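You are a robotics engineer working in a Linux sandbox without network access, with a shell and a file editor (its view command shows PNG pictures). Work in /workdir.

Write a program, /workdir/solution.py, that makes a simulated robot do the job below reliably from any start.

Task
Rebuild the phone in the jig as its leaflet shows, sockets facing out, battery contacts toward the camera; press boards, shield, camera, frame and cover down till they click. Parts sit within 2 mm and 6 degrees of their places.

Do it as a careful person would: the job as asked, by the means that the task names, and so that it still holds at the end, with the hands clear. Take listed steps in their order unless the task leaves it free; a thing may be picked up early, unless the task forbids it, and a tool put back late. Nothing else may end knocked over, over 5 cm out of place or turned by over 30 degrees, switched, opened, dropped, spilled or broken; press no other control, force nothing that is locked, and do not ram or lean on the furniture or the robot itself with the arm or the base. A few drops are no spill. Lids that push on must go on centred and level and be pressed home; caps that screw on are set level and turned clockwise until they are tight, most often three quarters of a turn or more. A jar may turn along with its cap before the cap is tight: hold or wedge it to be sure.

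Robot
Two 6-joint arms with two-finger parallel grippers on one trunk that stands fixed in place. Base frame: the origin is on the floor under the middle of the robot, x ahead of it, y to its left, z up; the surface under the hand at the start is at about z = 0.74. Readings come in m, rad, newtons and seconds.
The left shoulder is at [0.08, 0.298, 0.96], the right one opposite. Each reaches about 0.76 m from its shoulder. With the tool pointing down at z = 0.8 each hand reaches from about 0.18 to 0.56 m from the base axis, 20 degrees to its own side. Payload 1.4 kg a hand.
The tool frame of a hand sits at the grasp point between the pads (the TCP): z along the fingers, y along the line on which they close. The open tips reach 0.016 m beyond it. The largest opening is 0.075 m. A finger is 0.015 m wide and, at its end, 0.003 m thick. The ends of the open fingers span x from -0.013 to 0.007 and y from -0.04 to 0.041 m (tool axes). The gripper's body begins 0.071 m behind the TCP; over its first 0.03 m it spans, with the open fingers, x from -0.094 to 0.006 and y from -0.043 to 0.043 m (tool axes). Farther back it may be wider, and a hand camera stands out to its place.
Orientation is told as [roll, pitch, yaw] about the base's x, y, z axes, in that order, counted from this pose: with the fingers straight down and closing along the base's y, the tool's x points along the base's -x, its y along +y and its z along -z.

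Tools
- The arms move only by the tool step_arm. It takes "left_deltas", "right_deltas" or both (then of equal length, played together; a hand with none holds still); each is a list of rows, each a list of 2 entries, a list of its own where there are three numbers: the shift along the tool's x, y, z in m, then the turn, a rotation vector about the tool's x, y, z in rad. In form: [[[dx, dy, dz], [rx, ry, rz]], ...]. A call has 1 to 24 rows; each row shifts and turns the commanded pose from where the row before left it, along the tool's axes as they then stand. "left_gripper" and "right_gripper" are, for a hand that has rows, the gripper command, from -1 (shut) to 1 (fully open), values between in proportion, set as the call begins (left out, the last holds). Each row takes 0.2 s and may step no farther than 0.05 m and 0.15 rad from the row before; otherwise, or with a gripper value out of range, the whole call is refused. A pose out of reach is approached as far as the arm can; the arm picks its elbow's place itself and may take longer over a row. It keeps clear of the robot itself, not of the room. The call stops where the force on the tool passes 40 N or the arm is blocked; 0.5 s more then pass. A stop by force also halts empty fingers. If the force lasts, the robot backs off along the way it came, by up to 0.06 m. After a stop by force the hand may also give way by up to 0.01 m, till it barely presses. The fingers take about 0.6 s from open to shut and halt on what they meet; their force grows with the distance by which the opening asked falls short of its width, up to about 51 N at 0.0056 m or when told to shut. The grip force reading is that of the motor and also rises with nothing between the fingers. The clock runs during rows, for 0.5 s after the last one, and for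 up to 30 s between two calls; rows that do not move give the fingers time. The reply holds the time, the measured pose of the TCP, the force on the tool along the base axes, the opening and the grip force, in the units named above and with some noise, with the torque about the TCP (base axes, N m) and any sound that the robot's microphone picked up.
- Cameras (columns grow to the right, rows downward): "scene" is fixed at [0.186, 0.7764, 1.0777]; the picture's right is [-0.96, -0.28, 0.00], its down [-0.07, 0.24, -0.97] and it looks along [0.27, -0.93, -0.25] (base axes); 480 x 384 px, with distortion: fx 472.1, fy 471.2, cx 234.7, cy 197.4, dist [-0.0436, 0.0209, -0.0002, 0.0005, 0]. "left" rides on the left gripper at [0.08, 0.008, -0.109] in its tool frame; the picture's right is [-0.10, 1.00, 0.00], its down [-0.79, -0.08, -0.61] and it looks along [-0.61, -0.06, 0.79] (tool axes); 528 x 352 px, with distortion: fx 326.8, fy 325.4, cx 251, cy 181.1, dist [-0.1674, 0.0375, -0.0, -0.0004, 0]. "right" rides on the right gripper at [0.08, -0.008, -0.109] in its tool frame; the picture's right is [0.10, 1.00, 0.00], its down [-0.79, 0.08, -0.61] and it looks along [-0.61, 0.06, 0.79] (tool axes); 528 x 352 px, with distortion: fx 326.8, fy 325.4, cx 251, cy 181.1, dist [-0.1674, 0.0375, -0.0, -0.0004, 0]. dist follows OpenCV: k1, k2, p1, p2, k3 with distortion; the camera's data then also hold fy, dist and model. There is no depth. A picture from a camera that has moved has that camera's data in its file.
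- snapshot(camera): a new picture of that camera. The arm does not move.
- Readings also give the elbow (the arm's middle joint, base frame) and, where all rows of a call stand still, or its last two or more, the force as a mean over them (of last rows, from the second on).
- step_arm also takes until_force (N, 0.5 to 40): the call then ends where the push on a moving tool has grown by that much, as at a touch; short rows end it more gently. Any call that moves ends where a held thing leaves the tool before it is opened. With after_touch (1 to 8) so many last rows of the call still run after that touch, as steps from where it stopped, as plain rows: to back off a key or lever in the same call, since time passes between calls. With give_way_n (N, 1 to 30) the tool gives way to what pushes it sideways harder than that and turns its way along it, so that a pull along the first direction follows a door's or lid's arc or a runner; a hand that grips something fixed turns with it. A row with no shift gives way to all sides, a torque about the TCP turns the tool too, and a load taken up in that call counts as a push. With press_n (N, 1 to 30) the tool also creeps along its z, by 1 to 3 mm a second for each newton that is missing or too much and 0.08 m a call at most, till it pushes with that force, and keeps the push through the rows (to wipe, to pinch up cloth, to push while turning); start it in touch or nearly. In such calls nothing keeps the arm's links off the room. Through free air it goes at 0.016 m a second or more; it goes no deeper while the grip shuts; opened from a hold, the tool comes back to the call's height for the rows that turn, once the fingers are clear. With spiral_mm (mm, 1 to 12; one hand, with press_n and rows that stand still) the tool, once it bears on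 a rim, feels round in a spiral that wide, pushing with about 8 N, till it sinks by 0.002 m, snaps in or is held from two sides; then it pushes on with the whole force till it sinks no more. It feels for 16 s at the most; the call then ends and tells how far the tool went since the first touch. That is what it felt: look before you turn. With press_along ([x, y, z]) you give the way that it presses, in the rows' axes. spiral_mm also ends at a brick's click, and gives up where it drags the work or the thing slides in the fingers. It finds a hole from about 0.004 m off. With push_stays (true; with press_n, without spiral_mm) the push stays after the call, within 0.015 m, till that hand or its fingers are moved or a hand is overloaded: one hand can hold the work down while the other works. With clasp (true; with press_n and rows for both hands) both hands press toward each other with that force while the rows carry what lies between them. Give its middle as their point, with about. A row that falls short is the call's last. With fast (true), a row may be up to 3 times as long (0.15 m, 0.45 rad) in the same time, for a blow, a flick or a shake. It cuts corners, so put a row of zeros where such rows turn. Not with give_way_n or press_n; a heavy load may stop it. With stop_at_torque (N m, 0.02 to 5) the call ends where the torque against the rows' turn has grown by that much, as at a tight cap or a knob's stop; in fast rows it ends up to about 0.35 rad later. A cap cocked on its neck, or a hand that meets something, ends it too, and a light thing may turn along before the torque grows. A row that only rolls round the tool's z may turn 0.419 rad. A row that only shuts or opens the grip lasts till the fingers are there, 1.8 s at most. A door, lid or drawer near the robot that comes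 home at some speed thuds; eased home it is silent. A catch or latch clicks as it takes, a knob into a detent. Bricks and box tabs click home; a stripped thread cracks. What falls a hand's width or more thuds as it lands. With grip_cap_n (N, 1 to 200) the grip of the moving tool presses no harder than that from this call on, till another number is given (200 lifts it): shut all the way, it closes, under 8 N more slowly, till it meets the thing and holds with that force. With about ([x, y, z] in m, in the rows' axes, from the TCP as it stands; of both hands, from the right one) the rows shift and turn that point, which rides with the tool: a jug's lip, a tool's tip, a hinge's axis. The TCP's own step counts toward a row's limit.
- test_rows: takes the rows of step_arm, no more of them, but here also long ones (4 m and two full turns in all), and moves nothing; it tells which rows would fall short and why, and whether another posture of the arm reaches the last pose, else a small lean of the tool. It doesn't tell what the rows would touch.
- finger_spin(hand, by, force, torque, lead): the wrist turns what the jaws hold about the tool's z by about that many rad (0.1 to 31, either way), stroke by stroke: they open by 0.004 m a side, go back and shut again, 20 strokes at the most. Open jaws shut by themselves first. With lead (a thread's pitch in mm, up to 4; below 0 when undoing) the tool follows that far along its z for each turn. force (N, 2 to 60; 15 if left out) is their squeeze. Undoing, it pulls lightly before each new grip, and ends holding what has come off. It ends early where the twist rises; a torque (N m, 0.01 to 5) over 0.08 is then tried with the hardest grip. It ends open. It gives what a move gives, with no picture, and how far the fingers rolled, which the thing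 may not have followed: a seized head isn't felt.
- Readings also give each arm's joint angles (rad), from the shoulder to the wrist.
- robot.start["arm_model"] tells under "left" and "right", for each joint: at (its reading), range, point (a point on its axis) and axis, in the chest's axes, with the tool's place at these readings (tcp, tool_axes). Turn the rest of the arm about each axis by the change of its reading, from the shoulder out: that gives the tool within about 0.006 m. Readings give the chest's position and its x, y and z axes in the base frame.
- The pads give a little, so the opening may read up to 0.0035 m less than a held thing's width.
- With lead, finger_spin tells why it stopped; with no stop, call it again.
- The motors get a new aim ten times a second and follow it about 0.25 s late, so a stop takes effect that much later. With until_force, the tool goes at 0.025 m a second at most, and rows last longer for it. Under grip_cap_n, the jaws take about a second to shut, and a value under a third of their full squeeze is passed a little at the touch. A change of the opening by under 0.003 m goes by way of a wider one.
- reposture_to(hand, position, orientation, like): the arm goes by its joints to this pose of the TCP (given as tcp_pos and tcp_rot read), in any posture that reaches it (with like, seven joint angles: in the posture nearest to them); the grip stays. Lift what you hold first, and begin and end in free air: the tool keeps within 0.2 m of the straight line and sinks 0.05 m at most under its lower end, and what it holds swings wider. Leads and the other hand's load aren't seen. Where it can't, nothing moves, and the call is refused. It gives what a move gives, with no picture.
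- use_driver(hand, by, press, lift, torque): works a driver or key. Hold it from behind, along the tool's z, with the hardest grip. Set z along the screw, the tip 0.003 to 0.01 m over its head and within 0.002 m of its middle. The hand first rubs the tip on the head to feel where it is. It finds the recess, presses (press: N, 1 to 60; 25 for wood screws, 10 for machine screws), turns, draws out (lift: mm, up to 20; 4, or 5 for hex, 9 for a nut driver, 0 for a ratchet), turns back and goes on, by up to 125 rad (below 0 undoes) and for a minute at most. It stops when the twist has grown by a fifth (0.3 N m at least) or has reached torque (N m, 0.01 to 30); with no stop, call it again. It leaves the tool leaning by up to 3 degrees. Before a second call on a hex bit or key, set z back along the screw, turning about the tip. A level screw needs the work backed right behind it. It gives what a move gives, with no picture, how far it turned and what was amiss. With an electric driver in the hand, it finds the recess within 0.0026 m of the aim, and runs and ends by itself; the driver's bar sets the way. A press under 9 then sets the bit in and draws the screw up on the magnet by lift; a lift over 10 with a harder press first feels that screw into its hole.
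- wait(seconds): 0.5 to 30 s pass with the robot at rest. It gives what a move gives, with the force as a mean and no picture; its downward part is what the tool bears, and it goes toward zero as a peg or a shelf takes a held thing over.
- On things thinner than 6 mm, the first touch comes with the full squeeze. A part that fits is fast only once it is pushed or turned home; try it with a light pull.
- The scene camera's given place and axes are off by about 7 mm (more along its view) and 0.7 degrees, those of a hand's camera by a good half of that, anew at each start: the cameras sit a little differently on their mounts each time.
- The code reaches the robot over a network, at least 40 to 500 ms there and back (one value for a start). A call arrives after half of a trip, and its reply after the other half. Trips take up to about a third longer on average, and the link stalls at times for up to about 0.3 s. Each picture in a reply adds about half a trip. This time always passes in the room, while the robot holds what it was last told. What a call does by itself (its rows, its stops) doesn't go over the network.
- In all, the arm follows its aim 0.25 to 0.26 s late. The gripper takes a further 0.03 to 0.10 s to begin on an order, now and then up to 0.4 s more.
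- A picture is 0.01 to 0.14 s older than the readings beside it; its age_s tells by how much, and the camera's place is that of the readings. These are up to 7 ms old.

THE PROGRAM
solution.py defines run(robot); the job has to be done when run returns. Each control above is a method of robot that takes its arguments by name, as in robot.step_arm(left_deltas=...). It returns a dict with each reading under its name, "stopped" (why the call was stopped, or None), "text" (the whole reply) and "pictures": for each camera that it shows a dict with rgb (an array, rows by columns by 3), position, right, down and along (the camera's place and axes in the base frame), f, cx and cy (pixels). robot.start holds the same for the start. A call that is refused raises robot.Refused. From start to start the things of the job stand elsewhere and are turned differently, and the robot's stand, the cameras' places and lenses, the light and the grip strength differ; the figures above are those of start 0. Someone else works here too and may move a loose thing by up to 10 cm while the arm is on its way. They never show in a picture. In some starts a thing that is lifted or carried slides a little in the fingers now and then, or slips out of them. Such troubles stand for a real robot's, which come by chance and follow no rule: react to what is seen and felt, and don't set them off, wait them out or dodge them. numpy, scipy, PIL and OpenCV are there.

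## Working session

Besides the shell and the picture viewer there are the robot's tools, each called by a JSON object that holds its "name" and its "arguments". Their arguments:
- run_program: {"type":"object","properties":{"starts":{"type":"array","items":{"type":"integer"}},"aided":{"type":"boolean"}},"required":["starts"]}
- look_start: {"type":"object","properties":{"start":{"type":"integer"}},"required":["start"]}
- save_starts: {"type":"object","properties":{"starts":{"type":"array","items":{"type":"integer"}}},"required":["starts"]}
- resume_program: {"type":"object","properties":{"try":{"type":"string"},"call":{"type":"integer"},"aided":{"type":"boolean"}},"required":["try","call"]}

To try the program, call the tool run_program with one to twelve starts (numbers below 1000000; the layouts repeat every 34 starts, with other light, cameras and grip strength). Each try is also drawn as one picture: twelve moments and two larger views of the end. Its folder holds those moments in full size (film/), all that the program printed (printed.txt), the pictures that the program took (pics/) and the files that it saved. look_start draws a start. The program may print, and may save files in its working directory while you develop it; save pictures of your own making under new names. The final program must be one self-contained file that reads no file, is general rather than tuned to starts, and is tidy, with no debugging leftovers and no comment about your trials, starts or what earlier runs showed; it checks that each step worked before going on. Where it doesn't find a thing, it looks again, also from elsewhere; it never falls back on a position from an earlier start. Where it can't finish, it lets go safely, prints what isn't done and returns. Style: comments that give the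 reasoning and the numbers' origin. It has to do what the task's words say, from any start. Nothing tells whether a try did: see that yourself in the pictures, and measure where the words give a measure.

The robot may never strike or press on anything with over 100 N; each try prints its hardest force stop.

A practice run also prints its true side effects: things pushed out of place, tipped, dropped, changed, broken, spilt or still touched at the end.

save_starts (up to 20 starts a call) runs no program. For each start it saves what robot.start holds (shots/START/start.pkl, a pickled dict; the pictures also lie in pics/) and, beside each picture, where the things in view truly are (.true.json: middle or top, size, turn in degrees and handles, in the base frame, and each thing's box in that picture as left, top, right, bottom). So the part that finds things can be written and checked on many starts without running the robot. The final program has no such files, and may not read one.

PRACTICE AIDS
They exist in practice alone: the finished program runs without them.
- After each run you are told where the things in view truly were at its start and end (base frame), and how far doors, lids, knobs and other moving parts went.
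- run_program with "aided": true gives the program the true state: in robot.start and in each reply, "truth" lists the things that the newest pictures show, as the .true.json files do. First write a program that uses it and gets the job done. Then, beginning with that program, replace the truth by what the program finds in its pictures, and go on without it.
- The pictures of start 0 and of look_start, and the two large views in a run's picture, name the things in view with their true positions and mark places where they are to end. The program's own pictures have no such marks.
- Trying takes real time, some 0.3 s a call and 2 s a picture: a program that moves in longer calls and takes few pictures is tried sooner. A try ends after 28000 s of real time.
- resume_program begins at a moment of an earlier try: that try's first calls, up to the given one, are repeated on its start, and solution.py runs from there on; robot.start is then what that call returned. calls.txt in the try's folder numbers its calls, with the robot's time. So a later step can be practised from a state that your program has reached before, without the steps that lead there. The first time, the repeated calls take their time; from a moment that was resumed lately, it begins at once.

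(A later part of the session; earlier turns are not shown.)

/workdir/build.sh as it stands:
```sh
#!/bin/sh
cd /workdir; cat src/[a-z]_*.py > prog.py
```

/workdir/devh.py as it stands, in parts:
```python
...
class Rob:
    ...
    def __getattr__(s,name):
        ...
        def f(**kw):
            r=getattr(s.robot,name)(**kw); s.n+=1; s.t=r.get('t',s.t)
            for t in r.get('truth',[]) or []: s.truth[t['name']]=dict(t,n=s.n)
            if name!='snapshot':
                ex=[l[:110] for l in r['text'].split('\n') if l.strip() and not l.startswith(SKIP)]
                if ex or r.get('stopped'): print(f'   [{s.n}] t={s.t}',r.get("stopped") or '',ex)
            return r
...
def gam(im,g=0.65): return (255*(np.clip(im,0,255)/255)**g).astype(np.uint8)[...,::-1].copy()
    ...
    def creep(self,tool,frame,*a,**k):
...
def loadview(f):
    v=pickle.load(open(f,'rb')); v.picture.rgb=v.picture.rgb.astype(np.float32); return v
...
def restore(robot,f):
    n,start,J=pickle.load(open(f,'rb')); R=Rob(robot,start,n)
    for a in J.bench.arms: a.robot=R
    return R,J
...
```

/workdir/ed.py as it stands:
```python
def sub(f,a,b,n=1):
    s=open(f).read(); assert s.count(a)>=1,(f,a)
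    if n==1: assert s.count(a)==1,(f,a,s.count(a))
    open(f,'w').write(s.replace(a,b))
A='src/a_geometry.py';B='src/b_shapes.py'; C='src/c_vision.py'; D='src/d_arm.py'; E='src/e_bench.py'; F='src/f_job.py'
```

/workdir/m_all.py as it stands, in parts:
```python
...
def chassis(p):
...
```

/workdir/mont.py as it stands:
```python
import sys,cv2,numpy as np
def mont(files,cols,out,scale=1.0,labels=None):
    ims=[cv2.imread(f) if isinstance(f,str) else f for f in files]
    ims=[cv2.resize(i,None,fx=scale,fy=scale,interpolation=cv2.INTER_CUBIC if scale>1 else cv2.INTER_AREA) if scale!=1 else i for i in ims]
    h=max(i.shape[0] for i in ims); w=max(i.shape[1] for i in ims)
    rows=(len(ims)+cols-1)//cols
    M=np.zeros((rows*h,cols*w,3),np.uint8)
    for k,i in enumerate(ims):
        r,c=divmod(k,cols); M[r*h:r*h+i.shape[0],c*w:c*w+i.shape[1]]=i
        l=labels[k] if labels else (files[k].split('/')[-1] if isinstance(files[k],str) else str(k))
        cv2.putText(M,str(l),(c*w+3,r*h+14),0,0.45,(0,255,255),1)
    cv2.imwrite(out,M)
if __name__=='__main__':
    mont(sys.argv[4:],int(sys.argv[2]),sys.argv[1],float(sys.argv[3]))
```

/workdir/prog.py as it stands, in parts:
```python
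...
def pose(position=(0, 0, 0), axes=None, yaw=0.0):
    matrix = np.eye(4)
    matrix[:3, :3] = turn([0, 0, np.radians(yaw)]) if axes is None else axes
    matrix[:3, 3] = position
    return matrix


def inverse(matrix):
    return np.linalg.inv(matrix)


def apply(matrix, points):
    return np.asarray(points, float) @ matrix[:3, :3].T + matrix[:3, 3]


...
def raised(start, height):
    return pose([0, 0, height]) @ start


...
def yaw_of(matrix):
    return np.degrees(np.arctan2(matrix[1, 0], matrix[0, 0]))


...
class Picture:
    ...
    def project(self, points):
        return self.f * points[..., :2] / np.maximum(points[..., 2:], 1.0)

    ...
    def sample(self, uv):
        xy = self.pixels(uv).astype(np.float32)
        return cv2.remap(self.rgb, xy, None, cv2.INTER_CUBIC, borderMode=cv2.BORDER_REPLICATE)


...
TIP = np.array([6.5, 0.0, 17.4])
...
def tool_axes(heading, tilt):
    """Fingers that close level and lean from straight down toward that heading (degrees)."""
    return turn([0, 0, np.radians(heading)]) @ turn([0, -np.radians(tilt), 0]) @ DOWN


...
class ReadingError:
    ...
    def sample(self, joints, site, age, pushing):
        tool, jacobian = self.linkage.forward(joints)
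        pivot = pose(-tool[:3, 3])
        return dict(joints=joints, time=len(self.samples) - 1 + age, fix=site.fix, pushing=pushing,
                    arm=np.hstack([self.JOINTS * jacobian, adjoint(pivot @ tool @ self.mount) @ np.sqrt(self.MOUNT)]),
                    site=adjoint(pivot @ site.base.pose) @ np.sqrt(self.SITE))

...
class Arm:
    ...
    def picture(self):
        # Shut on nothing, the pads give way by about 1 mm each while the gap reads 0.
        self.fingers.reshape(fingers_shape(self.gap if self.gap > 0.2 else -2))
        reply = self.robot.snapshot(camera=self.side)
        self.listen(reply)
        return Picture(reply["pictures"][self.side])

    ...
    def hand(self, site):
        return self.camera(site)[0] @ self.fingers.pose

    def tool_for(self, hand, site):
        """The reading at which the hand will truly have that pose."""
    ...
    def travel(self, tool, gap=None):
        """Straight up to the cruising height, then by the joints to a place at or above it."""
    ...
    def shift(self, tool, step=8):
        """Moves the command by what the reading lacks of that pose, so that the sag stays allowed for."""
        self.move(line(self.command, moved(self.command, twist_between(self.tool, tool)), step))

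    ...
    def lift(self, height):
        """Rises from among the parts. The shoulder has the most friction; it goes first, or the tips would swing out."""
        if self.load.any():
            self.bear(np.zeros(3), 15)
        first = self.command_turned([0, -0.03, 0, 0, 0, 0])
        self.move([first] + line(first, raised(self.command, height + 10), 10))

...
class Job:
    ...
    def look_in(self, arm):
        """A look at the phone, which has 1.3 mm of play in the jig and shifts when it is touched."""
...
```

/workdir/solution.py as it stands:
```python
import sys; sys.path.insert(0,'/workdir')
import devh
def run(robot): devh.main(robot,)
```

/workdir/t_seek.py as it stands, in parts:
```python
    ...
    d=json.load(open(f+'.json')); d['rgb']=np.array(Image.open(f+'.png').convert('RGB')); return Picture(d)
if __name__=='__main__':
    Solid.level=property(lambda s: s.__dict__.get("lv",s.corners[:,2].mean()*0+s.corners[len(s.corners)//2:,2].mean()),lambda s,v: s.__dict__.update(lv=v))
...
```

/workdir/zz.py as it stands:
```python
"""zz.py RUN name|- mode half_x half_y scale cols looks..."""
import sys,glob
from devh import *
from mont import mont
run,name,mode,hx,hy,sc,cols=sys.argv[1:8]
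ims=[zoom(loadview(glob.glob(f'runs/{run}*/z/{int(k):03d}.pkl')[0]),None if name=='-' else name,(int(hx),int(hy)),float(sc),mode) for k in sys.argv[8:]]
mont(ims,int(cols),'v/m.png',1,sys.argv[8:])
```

```bash
cd /workdir; python3 - <<'E'
from ed import *
sub('devh.py',"            if name!='snapshot':\n","            if name=='snapshot':\n                if 'heard' in r.get('text',''): print(f'   [{s.n}] snapshot',re.findall('heard.*',r['text']))\n            else:\n")
E
cat > exp8.py <<'E'
from devh import *
def run(robot):
    R,J=restore(robot,'/workdir/runs/025_start41/ck_494.pkl'); B=J.bench; arm=B.arms[1]; frame=B.parts[7]
    def T():
        return ' | '.join(f"{n[6:11]} {t['centre']} {t['yaw']} {t['tilt']} {t['foot_top_z']}" for n,t in R.truth.items() if 'frame' in n or 'chassis' in n)
    def goto(x,y,z):
        point=apply(J.chassis.pose,[x,y,z]); hand=pose(axes=tool_axes(90+yaw_of(J.chassis.pose),30)); hand[:3,3]=point-hand[:3,:3]@TIP
        arm.travel(arm.tool_for(raised(hand,45),J.jig),0); J.look_in(arm); arm.shift(arm.tool_for(raised(hand,16),J.jig))
        for h,w in((8,1.5),(3,1)): 
            arm.creep(arm.tool_for(raised(hand,h),J.jig),pose(point),(w,w,w,3,3,3))
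            if h==8: J.look_in(arm)
        arm.creep(arm.tool_for(raised(hand,0.5),J.jig),pose(point),(1,1,1,3,3,3),5)
        print('at',x,y,z)
    def push(x,y,f):
        J.push(arm,x,y,f); print(R.n,'push',x,y,f,'F',arm.force,'tip',apply(inverse(J.chassis.pose)@arm.hand(J.jig),TIP).round(1),T(),flush=True)
    try:
        for p in ((20,-15,9.45),(0,-50,9.45),(-15,48,9.45)):
            goto(*p)
            for f in (2,4,6,9,13,6,2): push(0,0,f)
            if p[0]==20:
                for s in (2,4,6,8): push(0,-s,8)
            arm.lift(35); print('lifted',T())
        goto(0,14,9.45)
        for f in (2,4,6,9,13): push(0,0,f)
        arm.lift(35)
        goto(-4,-33,3.5)
        for s in (0,1,2,3,4,5,6,8,10): push(0,-s,1.0)
        arm.lift(35); print('lifted',T())
        goto(0,14,9.45)
        for f in (2,3,4,6,9,13): push(0,0,f)
        arm.lift(35)
    except Exception: traceback.print_exc(file=sys.stdout)
    print('\n'*3000)
E
printf "import sys; sys.path.insert(0,'/workdir')\nfrom exp8 import run\n" > solution.py; ./build.sh
```

```text
(no output)
```

{"name": "resume_program", "arguments": {"try": "025_start41", "call": 494, "aided": true}}

```text
start 41: the program ran to its end; ended at 552 s after 27 calls; force stops 0; side effects: ph frame is still touched; picture: runs/026_start41/film.png
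truly, at the start (base frame, m): blue earphone socket middle [0.509, 0.185, 0.756], turned -87.0 degrees; round gold buzzer motor middle [0.514, 0.089, 0.756], turned -87.0 degrees; black ringer speaker middle [0.467, 0.105, 0.756], turned -87.0 degrees; slim black battery middle [0.395, -0.159, 0.757], turned -19.0 degrees; teal logic board middle [0.563, 0.177, 0.756], turned -87.0 degrees; silver shield cover middle [0.584, 0.098, 0.753], turned -87.0 degrees; square camera module middle [0.512, 0.137, 0.758], turned -87.0 degrees; green port board middle [0.464, 0.168, 0.756], turned -87.0 degrees; white middle frame middle [0.507, -0.15, 0.755], turned -109.0 degrees; red back cover middle [0.475, -0.236, 0.755], turned -109.0 degrees; grey parts board middle [0.466, -0.184, 0.749], turned -109.0 degrees; cracked display middle [0.453, 0.403, 0.756], turned -90.0 degrees; stripped grey chassis middle [0.523, -0.002, 0.767], turned -90.0 degrees; black spares board middle [0.453, 0.403, 0.747], turned -90.0 degrees; white parts board middle [0.526, 0.129, 0.747], turned -87.0 degrees; red scrap tray middle [0.578, 0.388, 0.75], turned -90.0 degrees
truly, at the end (base frame, m): blue earphone socket middle [0.57, 0.016, 0.77], turned -90.0 degrees; black ringer speaker middle [0.475, -0.016, 0.77], turned -90.0 degrees; slim black battery middle [0.395, -0.159, 0.757], turned -19.0 degrees; teal logic board middle [0.532, -0.002, 0.77], turned -90.0 degrees; silver shield cover middle [0.547, 0.009, 0.771], turned -90.0 degrees; square camera module middle [0.569, -0.002, 0.771], turned -88.0 degrees; green port board middle [0.475, 0.008, 0.77], turned -89.0 degrees; white middle frame middle [0.523, -0.002, 0.77], turned -90.0 degrees; red back cover middle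 [0.475, -0.236, 0.755], turned -109.0 degrees; stripped grey chassis middle [0.523, -0.002, 0.767], turned -90.0 degrees; white parts board middle [0.526, 0.129, 0.747], turned -87.0 degrees; grey parts board middle [0.466, -0.184, 0.749], turned -109.0 degrees; phone rebuild leaflet middle [0.765, 0.022, 0.873], turned -85.0 degrees; cracked display middle [0.453, 0.403, 0.756], turned -90.0 degrees; black spares board middle [0.453, 0.403, 0.747], turned -90.0 degrees; white key mat middle [0.484, 0.538, 0.778], turned -90.0 degrees
```

```bash
cd /workdir; grep -v '^$' runs/026*/printed.txt | cut -c1-230
```

```text
at 20 -15 9.45
511 push 0 0 2 F [-1.6 -0.8  2.7] tip [ 21.1 -16.1   7.8] middl [0.523, -0.002, 0.77] -90.0 0 [0.766, 0.774] | ed gr [0.523, -0.002, 0.767] -90.0 0 [0.764, 0.77]
512 push 0 0 4 F [-2.2 -2.9  5.6] tip [ 20.1 -17.3   6.9] middl [0.523, -0.002, 0.77] -90.0 0 [0.766, 0.774] | ed gr [0.523, -0.002, 0.767] -90.0 0 [0.764, 0.77]
513 push 0 0 6 F [-0.6 -1.   7.6] tip [ 21.5 -16.7   6.1] middl [0.523, -0.002, 0.77] -90.0 0 [0.766, 0.774] | ed gr [0.523, -0.002, 0.767] -90.0 0 [0.764, 0.77]
514 push 0 0 9 F [-2.7 -2.1  8.9] tip [ 21.6 -17.3   5. ] middl [0.523, -0.002, 0.77] -90.0 0 [0.766, 0.774] | ed gr [0.523, -0.002, 0.767] -90.0 0 [0.764, 0.77]
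515 push 0 0 13 F [-3.3 -2.1 13.3] tip [ 20.4 -19.2   3. ] middl [0.523, -0.002, 0.77] -90.0 0 [0.766, 0.774] | ed gr [0.523, -0.002, 0.767] -90.0 0 [0.764, 0.77]
516 push 0 0 6 F [-0.7 -0.2  7.4] tip [ 21.6 -16.5   6.1] middl [0.523, -0.002, 0.77] -90.0 0 [0.766, 0.774] | ed gr [0.523, -0.002, 0.767] -90.0 0 [0.764, 0.77]
517 push 0 0 2 F [-1.1 -0.4  3.6] tip [ 21.5 -15.9   7.6] middl [0.523, -0.002, 0.77] -90.0 0 [0.766, 0.774] | ed gr [0.523, -0.002, 0.767] -90.0 0 [0.764, 0.77]
518 push 0 -2 8 F [ 0.4 -0.1  9.4] tip [ 19.9 -18.3   5. ] middl [0.523, -0.002, 0.77] -90.0 0 [0.766, 0.774] | ed gr [0.523, -0.002, 0.767] -90.0 0 [0.764, 0.77]
519 push 0 -4 8 F [1.4 0.2 9.9] tip [ 18.8 -20.8   4.4] middl [0.523, -0.002, 0.77] -90.0 0 [0.766, 0.774] | ed gr [0.523, -0.002, 0.767] -90.0 0 [0.764, 0.77]
520 push 0 -6 8 F [ 4.   0.2 10.7] tip [ 18.2 -21.5   4.1] middl [0.523, -0.002, 0.77] -90.0 0 [0.766, 0.774] | ed gr [0.523, -0.002, 0.767] -90.0 0 [0.764, 0.77]
   [521] t=551.5 stopped in row 4 (right hand): the arm was blocked (hand on something outside); the commanded pose is now the measured one ['stops so far: 1']
Traceback (most recent call last):
  File "/workdir/exp8.py", line 21, in run
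    for s in (2,4,6,8): push(0,-s,8)
                        ~~~~^^^^^^^^
  File "/workdir/exp8.py", line 15, in push
    J.push(arm,x,y,f); print(R.n,'push',x,y,f,'F',arm.force,'tip',apply(inverse(J.chassis.pose)@arm.hand(J.jig),TIP).round(1),T(),flush=True)
    ~~~~~~^^^^^^^^^^^
  File "/workdir/prog.py", line 1359, in push
    arm.bear(self.chassis.pose[:3, :3] @ [x, y, -down])
    ~~~~~~~~^^^^^^^^^^^^^^^^^^^^^^^^^^^^^^^^^^^^^^^^^^^
  File "/workdir/prog.py", line 836, in bear
    self.move(line(self.command, target, step) + [target], gap)
    ~~~~~~~~~^^^^^^^^^^^^^^^^^^^^^^^^^^^^^^^^^^^^^^^^^^^^^^^^^^
  File "/workdir/prog.py", line 790, in move
    raise Trouble(reply["stopped"])
prog.Trouble: stopped in row 4 (right hand): the arm was blocked (hand on something outside); the commanded pose is now the measured one
```

```bash
cd /workdir; python3 - <<'E'
from ed import *
sub('exp8.py',"        J.push(arm,x,y,f); print(","        try: J.push(arm,x,y,f)\n        except Trouble: pass\n        print(")
sub('exp8.py',"for p in ((20,-15,9.45),(0,-50,9.45),(-15,48,9.45)):","for p in ((0,-50,9.45),):")
sub('exp8.py',"""        goto(0,14,9.45)
        for f in (2,4,6,9,13): push(0,0,f)
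        arm.lift(35)
""","")
sub('exp8.py',"""        arm.lift(35)
    except""","""        arm.lift(35)
        goto(-19,-15,3.5)
        for s in (0,1,2,3,4,5,6,8): push(-s,0,1.0)
        arm.lift(35); print('lifted',T())
        goto(0,14,9.45)
        for f in (2,3,4,6,9,13): push(0,0,f)
        arm.lift(35)
    except""")
E
```

```text
(no output)
```

{"name": "resume_program", "arguments": {"try": "025_start41", "call": 494, "aided": true}}

```text
start 41: the program ran to its end; ended at 640 s after 111 calls; force stops 0; side effects: none; picture: runs/027_start41/film.png
truly, at the start (base frame, m): blue earphone socket middle [0.509, 0.185, 0.756], turned -87.0 degrees; round gold buzzer motor middle [0.514, 0.089, 0.756], turned -87.0 degrees; black ringer speaker middle [0.467, 0.105, 0.756], turned -87.0 degrees; slim black battery middle [0.395, -0.159, 0.757], turned -19.0 degrees; teal logic board middle [0.563, 0.177, 0.756], turned -87.0 degrees; silver shield cover middle [0.584, 0.098, 0.753], turned -87.0 degrees; square camera module middle [0.512, 0.137, 0.758], turned -87.0 degrees; green port board middle [0.464, 0.168, 0.756], turned -87.0 degrees; white middle frame middle [0.507, -0.15, 0.755], turned -109.0 degrees; red back cover middle [0.475, -0.236, 0.755], turned -109.0 degrees; grey parts board middle [0.466, -0.184, 0.749], turned -109.0 degrees; cracked display middle [0.453, 0.403, 0.756], turned -90.0 degrees; stripped grey chassis middle [0.523, -0.002, 0.767], turned -90.0 degrees; black spares board middle [0.453, 0.403, 0.747], turned -90.0 degrees; white parts board middle [0.526, 0.129, 0.747], turned -87.0 degrees; red scrap tray middle [0.578, 0.388, 0.75], turned -90.0 degrees
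truly, at the end (base frame, m): teal logic board middle [0.532, -0.002, 0.77], turned -90.0 degrees; square camera module middle [0.569, -0.002, 0.771], turned -89.0 degrees; white middle frame middle [0.523, -0.002, 0.77], turned -90.0 degrees; stripped grey chassis middle [0.523, -0.002, 0.767], turned -90.0 degrees; white parts board middle [0.526, 0.129, 0.747], turned -87.0 degrees; grey parts board middle [0.466, -0.184, 0.749], turned -109.0 degrees; phone rebuild leaflet middle [0.765, 0.022, 0.873], turned -85.0 degrees; cracked display middle [0.453, 0.403, 0.756], turned -90.0 degrees; black spares board middle [0.453, 0.403, 0.747], turned -90.0 degrees; red scrap tray middle [0.578, 0.388, 0.75], turned -90.0 degrees; beige parts board middle [0.508, 0.698, 0.747], turned -90.0 degrees
```

```bash
cd /workdir; grep -v '^$' runs/027*/printed.txt | cut -c1-200 | sed 's/middl//; s/ed gr//'
```

```text
at 0 -50 9.45
511 push 0 0 2 F [-1.2 -0.8  3.1] tip [  1.  -50.    8.8]  [0.523, -0.002, 0.77] -90.0 0 [0.766, 0.774] |  [0.523, -0.002, 0.767] -90.0 0 [0.764, 0.77]
512 push 0 0 4 F [1.4 1.5 5.3] tip [  0.6 -50.4   8.3]  [0.523, -0.002, 0.77] -90.0 0 [0.766, 0.774] |  [0.523, -0.002, 0.767] -90.0 0 [0.764, 0.77]
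513 push 0 0 6 F [1.2 1.6 6.1] tip [  1.  -50.3   7.7]  [0.523, -0.002, 0.77] -90.0 0 [0.766, 0.774] |  [0.523, -0.002, 0.767] -90.0 0 [0.764, 0.77]
514 push 0 0 9 F [-1.1 -0.7  8.6] tip [  1.3 -50.9   6.4]  [0.523, -0.002, 0.77] -90.0 0 [0.766, 0.774] |  [0.523, -0.002, 0.767] -90.0 0 [0.764, 0.77]
515 push 0 0 13 F [-0.3  0.2 13. ] tip [  1.  -52.2   4.7]  [0.523, -0.002, 0.77] -90.0 0 [0.766, 0.774] |  [0.523, -0.002, 0.767] -90.0 0 [0.764, 0.77]
516 push 0 0 6 F [1.5 1.7 7.1] tip [  0.9 -50.3   7.4]  [0.523, -0.002, 0.77] -90.0 0 [0.766, 0.774] |  [0.523, -0.002, 0.767] -90.0 0 [0.764, 0.77]
517 push 0 0 2 F [-0.5 -1.4  4.2] tip [  1.3 -49.5   8.7]  [0.523, -0.002, 0.77] -90.0 0 [0.766, 0.774] |  [0.523, -0.002, 0.767] -90.0 0 [0.764, 0.77]
lifted  [0.523, -0.002, 0.77] -90.0 0 [0.766, 0.774] |  [0.523, -0.002, 0.767] -90.0 0 [0.764, 0.77]
at -4 -33 3.5
534 push 0 0 1.0 F [-2.7 -1.  -1. ] tip [ -3.3 -31.4   2.7]  [0.523, -0.002, 0.77] -90.0 0 [0.766, 0.774] |  [0.523, -0.002, 0.767] -90.0 0 [0.764, 0.77]
535 push 0 -1 1.0 F [2.2 1.2 2.8] tip [ -5.5 -33.4   1.7]  [0.523, -0.002, 0.77] -90.0 0 [0.766, 0.774] |  [0.523, -0.002, 0.767] -90.0 0 [0.764, 0.77]
536 push 0 -2 1.0 F [ 0.6 -0.6  1.5] tip [ -6.4 -34.    1.6]  [0.523, -0.002, 0.77] -90.0 0 [0.766, 0.774] |  [0.523, -0.002, 0.767] -90.0 0 [0.764, 0.77]
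537 push 0 -3 1.0 F [3.9 1.5 2.4] tip [ -6.9 -34.4   1.5]  [0.523, -0.002, 0.77] -90.0 0 [0.766, 0.774] |  [0.523, -0.002, 0.767] -90.0 0 [0.764, 0.77]
538 push 0 -4 1.0 F [ 0.1 -1.8  2.7] tip [ -7.2 -36.3   1.4]  [0.523, -0.002, 0.77] -90.0 0 [0.766, 0.774] |  [0.523, -0.002, 0.767] -90.0 0 [0.764, 0.77]
539 push 0 -5 1.0 F [ 1.9 -0.3  3.4] tip [ -7.7 -37.2   1.1]  [0.523, -0.002, 0.77] -90.0 0 [0.766, 0.774] |  [0.523, -0.002, 0.767] -90.0 0 [0.764, 0.77]
540 push 0 -6 1.0 F [3.3 0.5 4.2] tip [ -8.  -37.9   0.7]  [0.523, -0.002, 0.77] -90.0 0 [0.766, 0.774] |  [0.523, -0.002, 0.767] -90.0 0 [0.764, 0.77]
541 push 0 -8 1.0 F [ 4.2 -0.8  2.5] tip [ -7.8 -39.5  -0. ]  [0.523, -0.002, 0.77] -90.0 0 [0.766, 0.774] |  [0.523, -0.002, 0.767] -90.0 0 [0.764, 0.77]
542 push 0 -10 1.0 F [6.6 0.3 3.5] tip [ -8.4 -40.2   0.1]  [0.523, -0.002, 0.77] -90.0 0 [0.766, 0.774] |  [0.523, -0.002, 0.767] -90.0 0 [0.764, 0.77]
lifted  [0.523, -0.002, 0.77] -90.0 0 [0.766, 0.774] |  [0.523, -0.002, 0.767] -90.0 0 [0.764, 0.77]
at 0 14 9.45
555 push 0 0 2 F [-0.3  1.8  3.3] tip [ 0.3 14.4  8.8]  [0.523, -0.002, 0.77] -90.0 0 [0.766, 0.774] |  [0.523, -0.002, 0.767] -90.0 0 [0.764, 0.77]
556 push 0 0 3 F [2.4 1.6 5.4] tip [ 0.3 14.4  8.4]  [0.523, -0.002, 0.77] -90.0 0 [0.766, 0.774] |  [0.523, -0.002, 0.767] -90.0 0 [0.764, 0.77]
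557 push 0 0 4 F [0.4 1.4 4.5] tip [ 0.2 13.9  8. ]  [0.523, -0.002, 0.77] -90.0 0 [0.766, 0.774] |  [0.523, -0.002, 0.767] -90.0 0 [0.764, 0.77]
558 push 0 0 6 F [1.4 2.6 6.6] tip [ 0.3 14.1  7.1]  [0.523, -0.002, 0.77] -90.0 0 [0.766, 0.774] |  [0.523, -0.002, 0.767] -90.0 0 [0.764, 0.77]
559 push 0 0 9 F [1.1 1.4 9.2] tip [ 0.2 13.3  6.1]  [0.523, -0.002, 0.77] -90.0 0 [0.766, 0.774] |  [0.523, -0.002, 0.767] -90.0 0 [0.764, 0.77]
560 push 0 0 13 F [ 0.9  1.4 13.9] tip [ 0.2 12.4  4.1]  [0.523, -0.002, 0.77] -90.0 0 [0.766, 0.774] |  [0.523, -0.002, 0.767] -90.0 0 [0.764, 0.77]
at -19 -15 3.5
573 push 0 0 1.0 F [-1.5 -0.8  2. ] tip [-17.3 -16.1   2.1]  [0.523, -0.002, 0.77] -90.0 0 [0.766, 0.774] |  [0.523, -0.002, 0.767] -90.0 0 [0.764, 0.77]
574 push -1 0 1.0 F [-1.1 -3.1  1.4] tip [-18.2 -16.4   2. ]  [0.523, -0.002, 0.77] -90.0 0 [0.766, 0.774] |  [0.523, -0.002, 0.767] -90.0 0 [0.764, 0.77]
575 push -2 0 1.0 F [-2.2 -3.8  1.5] tip [-22.5 -16.5   2.5]  [0.523, -0.002, 0.77] -90.0 0 [0.766, 0.774] |  [0.523, -0.002, 0.767] -90.0 0 [0.764, 0.77]
576 push -3 0 1.0 F [-0.9 -5.1  1.7] tip [-24.8 -16.8   3. ]  [0.523, -0.002, 0.77] -90.0 0 [0.766, 0.774] |  [0.523, -0.002, 0.767] -90.0 0 [0.764, 0.77]
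577 push -4 0 1.0 F [-3.4 -5.4  1.2] tip [-25.5 -17.    2.8]  [0.523, -0.002, 0.77] -90.0 1 [0.766, 0.775] |  [0.523, -0.002, 0.767] -90.0 1 [0.764, 0.771]
578 push -5 0 1.0 F [-0.1 -4.3  2.6] tip [-26.4 -16.9   3.2]  [0.523, -0.001, 0.771] -90.0 2 [0.766, 0.776] |  [0.523, -0.002, 0.768] -90.0 2 [0.764, 0.772]
579 push -6 0 1.0 F [-1.4 -5.5  1.1] tip [-26.9 -17.    3.3]  [0.523, -0.001, 0.771] -90.0 3 [0.766, 0.777] |  [0.523, -0.001, 0.768] -90.0 3 [0.764, 0.773]
580 push -8 0 1.0 F [ -3.1 -10.    0.6] tip [-27.9 -17.    3.6]  [0.523, -0.001, 0.772] -90.0 5 [0.766, 0.779] |  [0.523, -0.001, 0.769] -90.0 5 [0.764, 0.775]
lifted  [0.523, -0.002, 0.77] -90.0 0 [0.766, 0.774] |  [0.523, -0.002, 0.767] -90.0 0 [0.764, 0.77]
at 0 14 9.45
598 push 0 0 2 F [-2.5 -1.4  3.1] tip [ 1.4 13.1  7.6]  [0.523, -0.002, 0.77] -90.0 0 [0.766, 0.774] |  [0.523, -0.002, 0.767] -90.0 0 [0.764, 0.77]
599 push 0 0 3 F [0.7 0.2 3.2] tip [ 1.5 13.2  7.4]  [0.523, -0.002, 0.77] -90.0 0 [0.766, 0.774] |  [0.523, -0.002, 0.767] -90.0 0 [0.764, 0.77]
600 push 0 0 4 F [-1.2 -0.7  4.3] tip [ 1.7 13.1  6.9]  [0.523, -0.002, 0.77] -90.0 0 [0.766, 0.774] |  [0.523, -0.002, 0.767] -90.0 0 [0.764, 0.77]
601 push 0 0 6 F [0.5 0.7 6.5] tip [ 1.  12.5  6.1]  [0.523, -0.002, 0.77] -90.0 0 [0.766, 0.774] |  [0.523, -0.002, 0.767] -90.0 0 [0.764, 0.77]
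602 push 0 0 9 F [-0.3  0.   8.9] tip [ 1.2 11.9  4.8]  [0.523, -0.002, 0.77] -90.0 0 [0.766, 0.774] |  [0.523, -0.002, 0.767] -90.0 0 [0.764, 0.77]
603 push 0 0 13 F [-2.6 -0.4 13.7] tip [ 1.8 10.4  3. ]  [0.523, -0.002, 0.77] -90.0 0 [0.766, 0.774] |  [0.523, -0.002, 0.767] -90.0 0 [0.764, 0.77]
```

```bash
cd /workdir; grep -v '^$' runs/025_start41/printed.txt | awk '/===== frame/,/===== battery/' | grep -v '^ look\|^.ck' | cut -c1-200 | tail -n 26;  grep -v '^$' runs/025_start41/printed.txt | awk '/===== cover/,0' | grep -v '^.ck' | cut -c1-150 | tail -n +11
```

```text
.look[450]  edge [ 4.   9.5 55.4 -1.4  0.4 -0.9] F [-7.  -5.2 -2.2] tips [ -0.1 -30.1   0. ] 58.2
  creep[453] True (-0.1 1.1 9.6) (-0.9 0.7 3.9) (0.1 -1.1 -1.4) rot [-0.7 -0.1  0.1]
.look[454]  edge [ 1.3  0.9  9.6 -2.9 -0.3  0.3] F [1.7 0.8 0.7] tips [ -0.2 -29.8  -0.2] 58.2
  creep[457] True (1.4 -0.9 5.0) (2.0 -3.2 -1.9) (-0.8 -0.6 -0.5) (-0.6 -0.6 -0.7) rot [-0.5 -0.2  0.3]
.look[458]  edge [-1.   1.   3.9 -2.9 -0.2  0.3] F [-3.1 -2.4  0. ] tips [ -0.2 -29.7  -0.3] 58.2
  creep[470] False (-1.1 -0.5 -0.4) (-1.2 -0.3 -0.5) (-1.5 0.5 -0.5) (-1.6 0.6 -0.3) (-0.8 0.7 -0.9) (0.6 -1.5 -4.3) (1.3 -1.5 -3.9) (-0.7 0.2 1.2) (0.0 0.6 1.0) (1.4 1.0 1.8) (0.5 -0.5 -1.2) (1.1 -0.
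.look[471]  edge [-0.   0.8  3.4 -2.6 -0.4 -0.1] F [0.7 0.5 0.3] tips [ -0.2 -29.6  -0.3] 58.2
hover[471]  edge [-0.   0.8  3.4 -2.6 -0.4 -0.1] F [0.7 0.5 0.3] tips [ -0.2 -29.6  -0.3] 58.2
.push[475] [0.  0.  1.5] edge [-0.2  1.5  2.6 -2.6 -0.2 -0.1] F [-0.3 -1.2  0.3] tips [ -0.2 -29.6  -0.3] 58.2
.look[476]  edge [-0.9  1.4  3.6 -2.2 -0.3 -0. ] F [-0.3 -1.2  0.3] tips [ -0.2 -29.6  -0.4] 58.2
.push[477] [0.9 0.  1.5] edge [ 2.8  0.8  1.  -2.6 -0.9  0. ] F [-0.8 -1.2  1. ] tips [ -0.2 -29.6  -0.4] 58.2
.look[478]  edge [ 0.8 -0.   1.5 -2.3 -0.9  0.1] F [-0.8 -1.2  1. ] tips [ -0.2 -29.6  -0.4] 58.2
.push[479] [-0.9  0.   1.5] edge [-4.4 -1.3  1.4 -2.1 -0.2  0.4] F [-4.6 -2.8 -0.1] tips [ -0.2 -29.6  -0.4] 58.2
.look[480]  edge [-0.7  0.1  0.3 -2.5 -0.3  0.2] F [-4.6 -2.8 -0.1] tips [ -0.2 -29.6  -0.4] 58.2
.push[481] [ 0.8 -1.2  1.5] edge [ 1.6 -0.3 -0.8 -2.8 -0.6  0.1] F [-1.  -1.3  0.6] tips [ -0.2 -29.6  -0.4] 58.2
.look[482]  edge [ 0.2 -0.5  0.5 -2.3 -0.5 -0. ] F [-1.  -1.3  0.6] tips [ -0.2 -29.5  -0.5] 58.2
.push[483] [ 0.2 -2.5  1.5] edge [-1.9 -1.8  0.2 -2.4 -0.5  0.2] F [2.1 1.  0.1] tips [ -0.2 -29.5  -0.5] 58.2
.look[484]  edge [ 0.2 -0.5  0.5 -2.  -0.6 -0.1] F [2.1 1.  0.1] tips [ -0.2 -29.4  -0.5] 58.2
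rubbed[484]  edge [ 0.2 -0.5  0.5 -2.  -0.6 -0.1] F [2.1 1.  0.1] tips [ -0.2 -29.4  -0.5] 58.2
.push[485] [ 0.  -2.5  3. ] edge [ 0.4 -1.2 -1.  -2.2 -0.6 -0.1] F [-0.8 -1.1  0.3] tips [ -0.2 -29.4  -0.5] 58.2
.look[486]  edge [ 0.2 -1.   0.7 -1.5 -0.7 -0.1] F [-0.8 -1.1  0.3] tips [ -0.2 -29.3  -0.5] 58.2
   [487] t=507.4  ['heard: snap']
.push[487] [-0.1 -2.5  4.5] edge [ 0.3 -1.2 -2.9 -1.5 -0.6  0.1] F [-2.5 -3.7  1.3] tips [ -0.2 -29.3  -0.5] 58.2
INSPECT[494] frame [ 0.   0.4 -1.1 -0.3 -0.1 -0.2] sd [0.1 0.1 0.2 0.1 0.2 0.1] True
   TRUTH[494] frame xy [-0.  0.] yaw 0.0 tilt 0 [0.766, 0.774] chassis [0.523, -0.002, 0.767] -90.0
===== battery
.look[604]  edge [ 4.7  3.6 49.3 -1.7  0.3 -0.1] F [-7.8 -5.4 -1.1] tips [ -0.  -29.8   0.2] 58.2
  creep[606] True (-1.0 2.3 13.8) (0.4 -0.7 1.6) rot [-0.7 -0.3  0.1]
 look[607] r 0.3s q0.43 d [ 0.3 -0.1  0.4  0.   0.  -0.1] jig0.44 cha0.42 fin0.81 cov0.52
.look[607]  edge [ 0.6  1.1 12.9 -3.1 -0.4 -0. ] F [-2.  -1.3  1.4] tips [  0.  -29.8   0.2] 58.2
  creep[615] True (0.6 -0.2 7.4) (-1.1 -1.0 0.7) (-0.5 -0.9 -0.3) (0.1 0.9 -0.2) (-0.6 -1.3 -2.9) (-0.3 -1.4 -2.9) (0.1 -0.7 -2.5) (0.3 -0.9 -2.6) (-0
 look[616] r 0.3s q0.36 d [ 0.1  0.4 -0.   0.   0.1  0.1] jig0.51 cha0.16 fin0.83 cov0.40
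.look[616]  edge [-0.4  1.   5.5 -3.4 -0.4 -0.1] F [-3.7 -3.7 -0.6] tips [  0.  -29.8   0.2] 58.2
hover[616]  edge [-0.4  1.   5.5 -3.4 -0.4 -0.1] F [-3.7 -3.7 -0.6] tips [  0.  -29.8   0.2] 58.2
.push[621] [0.  0.  1.5] edge [ 1.   1.8 -0.9 -3.2 -0.3 -0.1] F [-2.8 -1.9  1.7] tips [  0.  -29.8   0.2] 58.2
 look[622] r 0.3s q0.42 d [-0.5  1.5  0.4 -0.1  0.2  0.1] jig0.50 cha0.27 fin0.83 cov0.30
.look[622]  edge [ 1.   1.8 -0.9 -3.2 -0.3 -0.1] F [-2.8 -1.9  1.7] tips [  0.  -29.8   0.2] 58.2
.push[623] [-1.  -1.2  1.5] edge [-1.6  0.2 -1.2 -3.5 -0.1  0.1] F [ 1.6 -0.5  1.4] tips [  0.  -29.8   0.2] 58.2
 look[624] r 1.4s q0.43 d [ 0.2 -0.4  0.2 -0.4 -0.1 -0. ] jig0.51 cha0.27 fin0.83 cov0.46
.look[624]  edge [-0.9  0.3  2.  -1.5 -1.2 -0.1] F [ 1.6 -0.5  1.4] tips [ -0.1 -29.6   0.1] 58.2
.push[625] [ 1.  -1.2  1.5] edge [ 2.2 -0.1  0.8 -1.6 -1.9 -0.2] F [-4.3 -3.6  1.1] tips [ -0.1 -29.6   0.1] 58.2
 look[626] r 0.3s q0.39 d [0.1 1.6 0.4 0.1 0.  0. ] jig0.45 cha0.24 fin0.80 cov0.47
.look[626]  edge [ 2.2 -0.1  0.8 -1.6 -1.9 -0.2] F [-4.3 -3.6  1.1] tips [ -0.1 -29.6   0.1] 58.2
.push[627] [-1.2 -1.2  1.5] edge [-0.6 -0.6  0.8 -1.6 -1.4 -0.1] F [-2.5 -3.7  0.6] tips [ -0.1 -29.6   0.1] 58.2
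 look[628] r 0.4s q0.41 d [ 0.7 -0.3  0.1 -0.1 -0.  -0. ] jig0.44 cha0.32 fin0.81 cov0.51
.look[628]  edge [-0.6 -0.6  0.8 -1.6 -1.4 -0.1] F [-2.5 -3.7  0.6] tips [ -0.1 -29.6   0.1] 58.2
.push[629] [ 0.7 -2.5  1.5] edge [ 0.3 -0.9 -1.4 -1.6 -1.7 -0.1] F [3.9 2.3 1.1] tips [ -0.1 -29.6   0.1] 58.2
 look[630] r 0.4s q0.50 d [ 0.7  0.4  0.4 -0.1 -0.  -0.1] jig0.52 cha0.43 fin0.80 cov0.43
.look[630]  edge [-3.  -1.  -1.  -1.5 -2.   1.4] F [3.9 2.3 1.1] tips [ -0.1 -29.    0.1] 58.2
.push[631] [ 1.9 -2.5  1.5] edge [-0.7 -1.9 -1.2 -1.7 -2.4  1.4] F [-0.8  0.   0.6] tips [ -0.1 -29.    0.1] 58.2
 look[632] r 0.3s q0.49 d [ 1.2  1.9 -0.2  0.  -0.   0. ] jig0.53 cha0.37 fin0.79 cov0.45
.look[632]  edge [-3.2 -1.4 -1.4 -1.6 -2.5  1.7] F [-0.8  0.   0.6] tips [ -0.1 -28.9   0.1] 58.2
.push[633] [ 3.1 -2.5  1.5] edge [-0.8 -0.4 -2.3 -1.6 -2.7  1.7] F [2.4 2.2 2.1] tips [ -0.1 -28.9   0.1] 58.2
 look[634] r 0.4s q0.43 d [-0.5  2.1  0.2 -0.   0.   0.1] jig0.51 cha0.26 fin0.80 cov0.46
.look[634]  edge [-2.4 -1.5 -2.1 -1.6 -2.7  1.8] F [2.4 2.2 2.1] tips [ -0.1 -28.8   0.1] 58.2
.push[635] [ 3.5 -2.5  1.5] edge [-1.7 -1.5 -2.5 -1.7 -2.8  1.7] F [-1.1  0.4  1.5] tips [ -0.1 -28.8   0.1] 58.2
 look[636] r 0.3s q0.44 d [-0.   1.4  0.5  0.1 -0.1  0. ] jig0.52 cha0.26 fin0.81 cov0.45
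.look[636]  edge [-2.2 -1.7 -2.  -1.6 -2.7  1.7] F [-1.1  0.4  1.5] tips [ -0.2 -28.8   0.1] 58.2
.push[637] [ 3.5 -2.5  1.5] edge [-2.2 -1.7 -2.  -1.6 -2.7  1.7] F [-0.5  1.   0.8] tips [ -0.2 -28.8   0.1] 58.2
 look[638] r 0.3s q0.46 d [ 0.1  1.   0.3  0.  -0.   0. ] jig0.51 cha0.33 fin0.82 cov0.44
.look[638]  edge [-2.2 -1.7 -1.8 -1.5 -2.6  1.7] F [-0.5  1.   0.8] tips [ -0.2 -28.8   0.1] 58.2
.push[639] [ 3.5 -2.5  1.5] edge [-2.2 -1.7 -1.8 -1.5 -2.6  1.7] F [-0.2 -0.2  0.5] tips [ -0.2 -28.8   0.1] 58.2
 look[640] r 0.4s q0.48 d [ 0.1  0.9  0.2 -0.  -0.1  0. ] jig0.52 cha0.36 fin0.81 cov0.45
.look[640]  edge [-2.8 -1.5 -1.7 -1.6 -2.8  1.8] F [-0.2 -0.2  0.5] tips [ -0.2 -28.8   0. ] 58.2
.push[641] [ 3.5 -2.5  1.5] edge [-2.8 -1.5 -1.7 -1.6 -2.8  1.8] F [-0.7  0.3  2.7] tips [ -0.2 -28.8   0. ] 58.2
the cover does not go in
RECOVER[641] 58.2
   TRUTH[641] cover xy [-0. -2.] yaw 0.0 tilt 1 [0.772, 0.779] chassis [0.523, -0.003, 0.767] -90.0
 look[645] r 0.2s q0.18 d [ 1.   1.8  0.9  0.1 -0.   0. ] jig0.22 cha0.15 fin0.77 cov0.41
.look[645]  edge [-0.3 -1.8 34.3 -3.2 -0.8  1. ] F [-5.  -3.2 -2.6] tips [ -0.2 -28.8   0. ] 58.2
  creep[650] True (-0.5 1.1 12.8) (0.1 0.3 8.8) (-0.9 2.9 8.6) (0.6 0.6 2.0) (0.5 0.4 1.6) rot [ 0.1  0.3 -0.1]
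 look[651] r 0.3s q0.34 d [-1.   1.8 -1.2  0.   0.1  0.1] jig0.42 cha0.24 fin0.78 cov0.37
.look[651]  edge [ 0.8  2.1 12.3 -2.4  0.3 -0.1] F [-3.3 -2.1  0.4] tips [ -0.2 -28.8   0. ] 58.2
  creep[655] True (0.6 0.5 7.0) (1.8 -1.3 -0.8) (0.4 -0.8 -1.0) (-0.1 -0.4 -0.9) (0.2 -0.2 -0.8) rot [-0.4  0.2 -0. ]
 look[656] r 0.3s q0.35 d [-1.2  2.  -1.2  0.   0.1  0.1] jig0.40 cha0.25 fin0.81 cov0.32
.look[656]  edge [ 0.5  1.5  4.6 -2.9  0.2 -0. ] F [-2.9 -1.8  0.1] tips [ -0.2 -28.8   0. ] 58.2
hover[656]  edge [ 0.5  1.5  4.6 -2.9  0.2 -0. ] F [-2.9 -1.8  0.1] tips [ -0.2 -28.8   0. ] 58.2
.push[660] [0.  0.  1.5] edge [-2.9  2.  -0.2 -2.9  0.1  0.1] F [ 0.  -0.3  1.1] tips [ -0.2 -28.8   0. ] 58.2
 look[661] r 0.3s q0.29 d [ 0.1 -0.3 -1.  -0.1  0.1  0.2] jig0.34 cha0.22 fin0.79 cov0.34
.look[661]  edge [-2.9  2.  -0.2 -2.9  0.1  0.1] F [ 0.  -0.3  1.1] tips [ -0.2 -28.8   0. ] 58.2
.push[662] [ 1.2 -1.2  1.5] edge [-2.5  1.8 -1.5 -2.9  0.1  0.1] F [3.3 2.4 2.6] tips [ -0.2 -28.8   0. ] 58.2
 look[663] r 0.4s q0.44 d [-2.   0.1 -0.3 -0.1  0.3  0.2] jig0.54 cha0.23 fin0.79 cov0.32
.look[663]  edge [-1.8 -0.5 -2.4 -3.1 -0.   0.2] F [3.3 2.4 2.6] tips [ -0.2 -28.8   0. ] 58.2
.push[664] [ 2.4 -2.5  1.5] edge [-0.9 -2.2 -3.6 -3.5 -0.4  0.5] F [0.3 1.8 1.9] tips [ -0.2 -28.8   0. ] 58.2
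 look[665] r 0.4s q0.41 d [ 1.1  1.5  0.2  0.1 -0.   0. ] jig0.51 cha0.22 fin0.81 cov0.38
.look[665]  edge [-0.9 -2.2 -3.6 -3.5 -0.4  0.5] F [0.3 1.8 1.9] tips [ -0.2 -28.8   0. ] 58.2
rubbed[665]  edge [-0.9 -2.2 -3.6 -3.5 -0.4  0.5] F [0.3 1.8 1.9] tips [ -0.2 -28.8   0. ] 58.2
   [666] t=680.4  ['heard: snap']
.push[666] [ 0.  -2.5  3. ] edge [-5.3 -3.8 -4.7 -3.6 -0.1  0.9] F [0.7 0.5 2.1] tips [ -0.2 -28.8   0. ] 58.2
 look[671] r 0.4s q0.56 d [ 0.3 -0.3 -0.4  0.   0.  -0. ] jig0.55 cha0.41 cov0.61 fin0.79
 look[673] r 0.3s q0.62 d [ 2.3  1.8  3.1  0.1 -0.3  0.1] jig0.68 cha0.40 cov0.73 fin0.75
INSPECT[673] cover [-0.7  0.7 -0.2 -1.2 -0.7  1.8] sd [0.1 0.1 0.2 0.1 0.2 0.1] True
   TRUTH[673] cover xy [1. 0.] yaw 0.0 tilt 0 [0.772, 0.776] chassis [0.523, -0.002, 0.767] -90.0
END calls 674 real 1054
```

```bash
cd /workdir; python3 zz.py 025 cov pd 130 75 2.4 1 616 640 665 673
```

```text
(no output)
```

View /workdir/v/m.png

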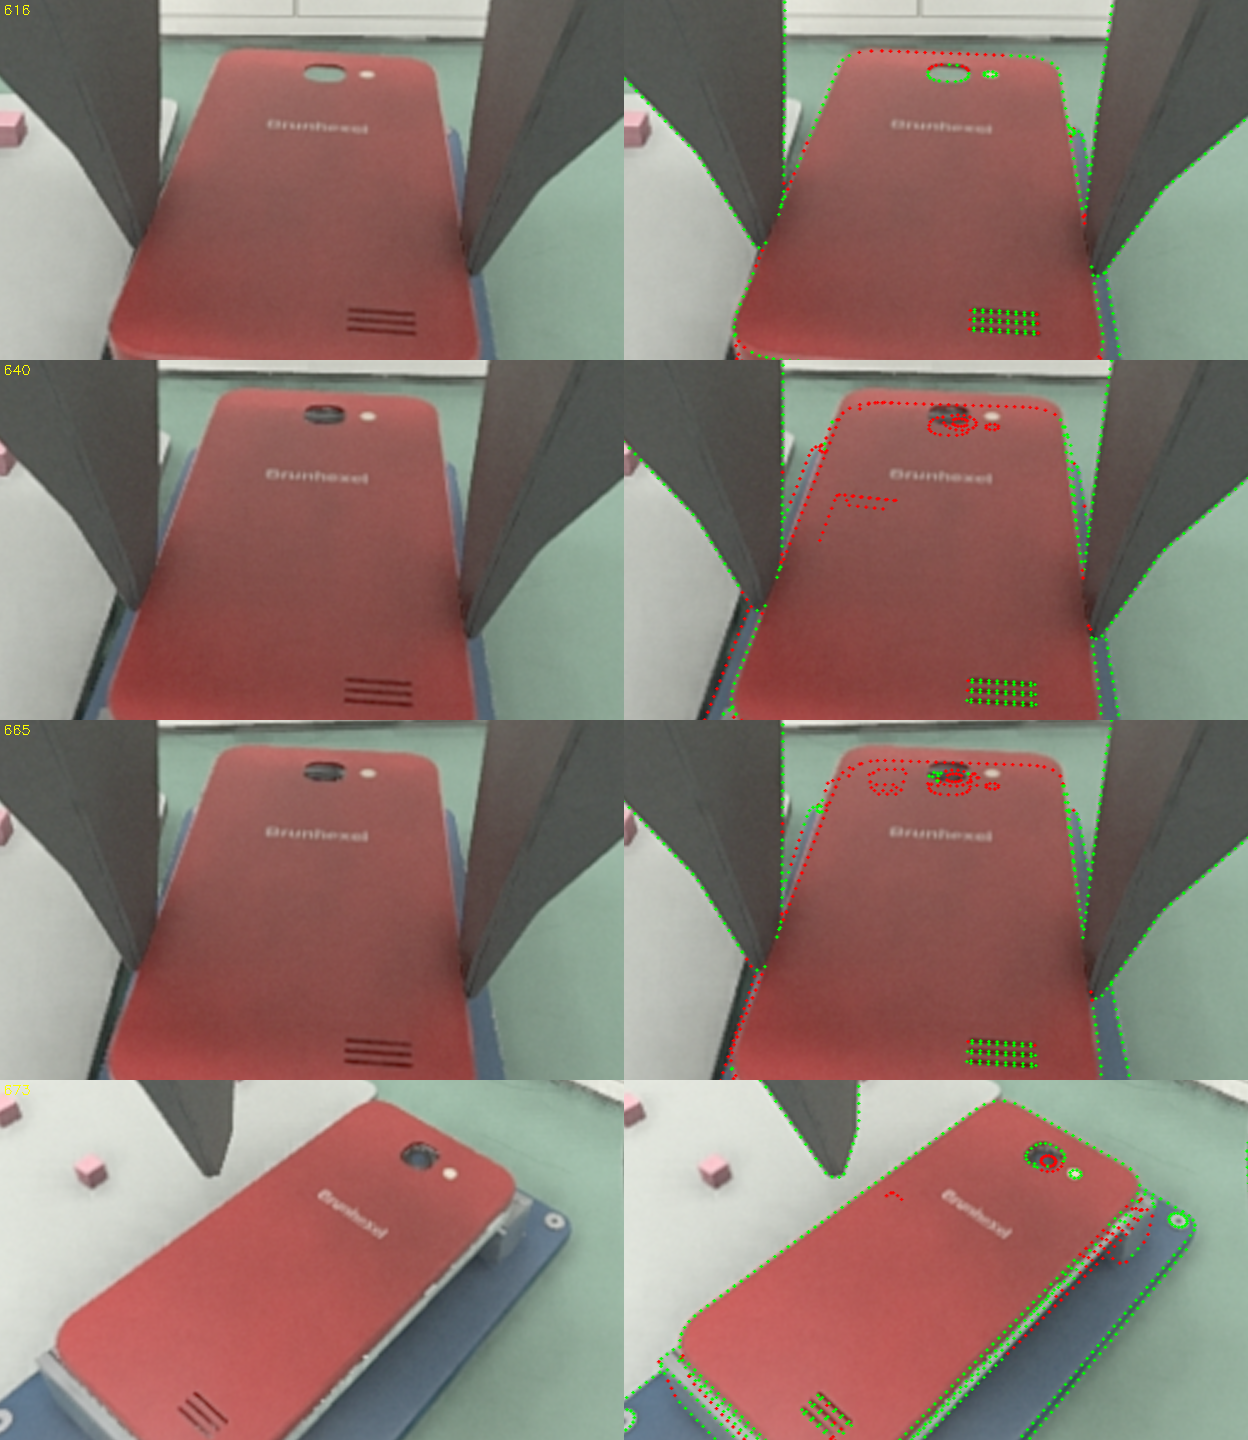

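```bash
cd /workdir; cat > rect.py <<'E'
"""rectified average of looks onto a chassis plane"""
from devh import *
import glob
def rect(v,name,z,lim,s=10):
    at=[a for t,a in v.placed if t.name.startswith(name)][0]
    X,Y=np.meshgrid(np.arange(lim[0],lim[1],1/s),np.arange(lim[3],lim[2],-1/s))
    P=apply(at,np.stack([X,Y,np.full(X.shape,z)],-1)); return v.picture.sample(v.picture.project(P))
def grid(im,lim,s=10,step=5):
    for x in range(int(np.ceil(lim[0]/step))*step,int(lim[1]),step):
        u=int((x-lim[0])*s); im[:6,u]=(0,255,255); im[-6:,u]=(0,255,255); cv2.putText(im,str(x),(u-8,16),0,0.33,(0,255,255))
    for y in range(int(np.ceil(lim[2]/step))*step,int(lim[3]),step):
        w=min(len(im)-1,int((lim[3]-y)*s)); im[w,:6]=(0,255,255); im[w,-6:]=(0,255,255); cv2.putText(im,str(y),(8,w+4),0,0.33,(0,255,255))
    return im
if __name__=='__main__':
    out=[]
    for f in ('025_start41/z/059','025_start41/z/061','025_start41/z/116'):
        v=loadview(f'runs/{f}.pkl'); lim=(-31,31,32,61)
        out.append(grid(gam(rect(v,'cha',4.4,lim)*2.2,0.6),lim))
    o2=[]
    for f in ('025_start41/z/284','025_start41/z/301','025_start41/z/243'):
        v=loadview(f'runs/{f}.pkl'); lim=(-31,31,-61,-32)
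        o2.append(grid(gam(rect(v,'cha',4.4,lim)*2.2,0.6),lim))
    cv2.imwrite('v/m.png',np.hstack([np.vstack(out),np.vstack(o2)]))
E
python3 rect.py
```

```text
(no output)
```

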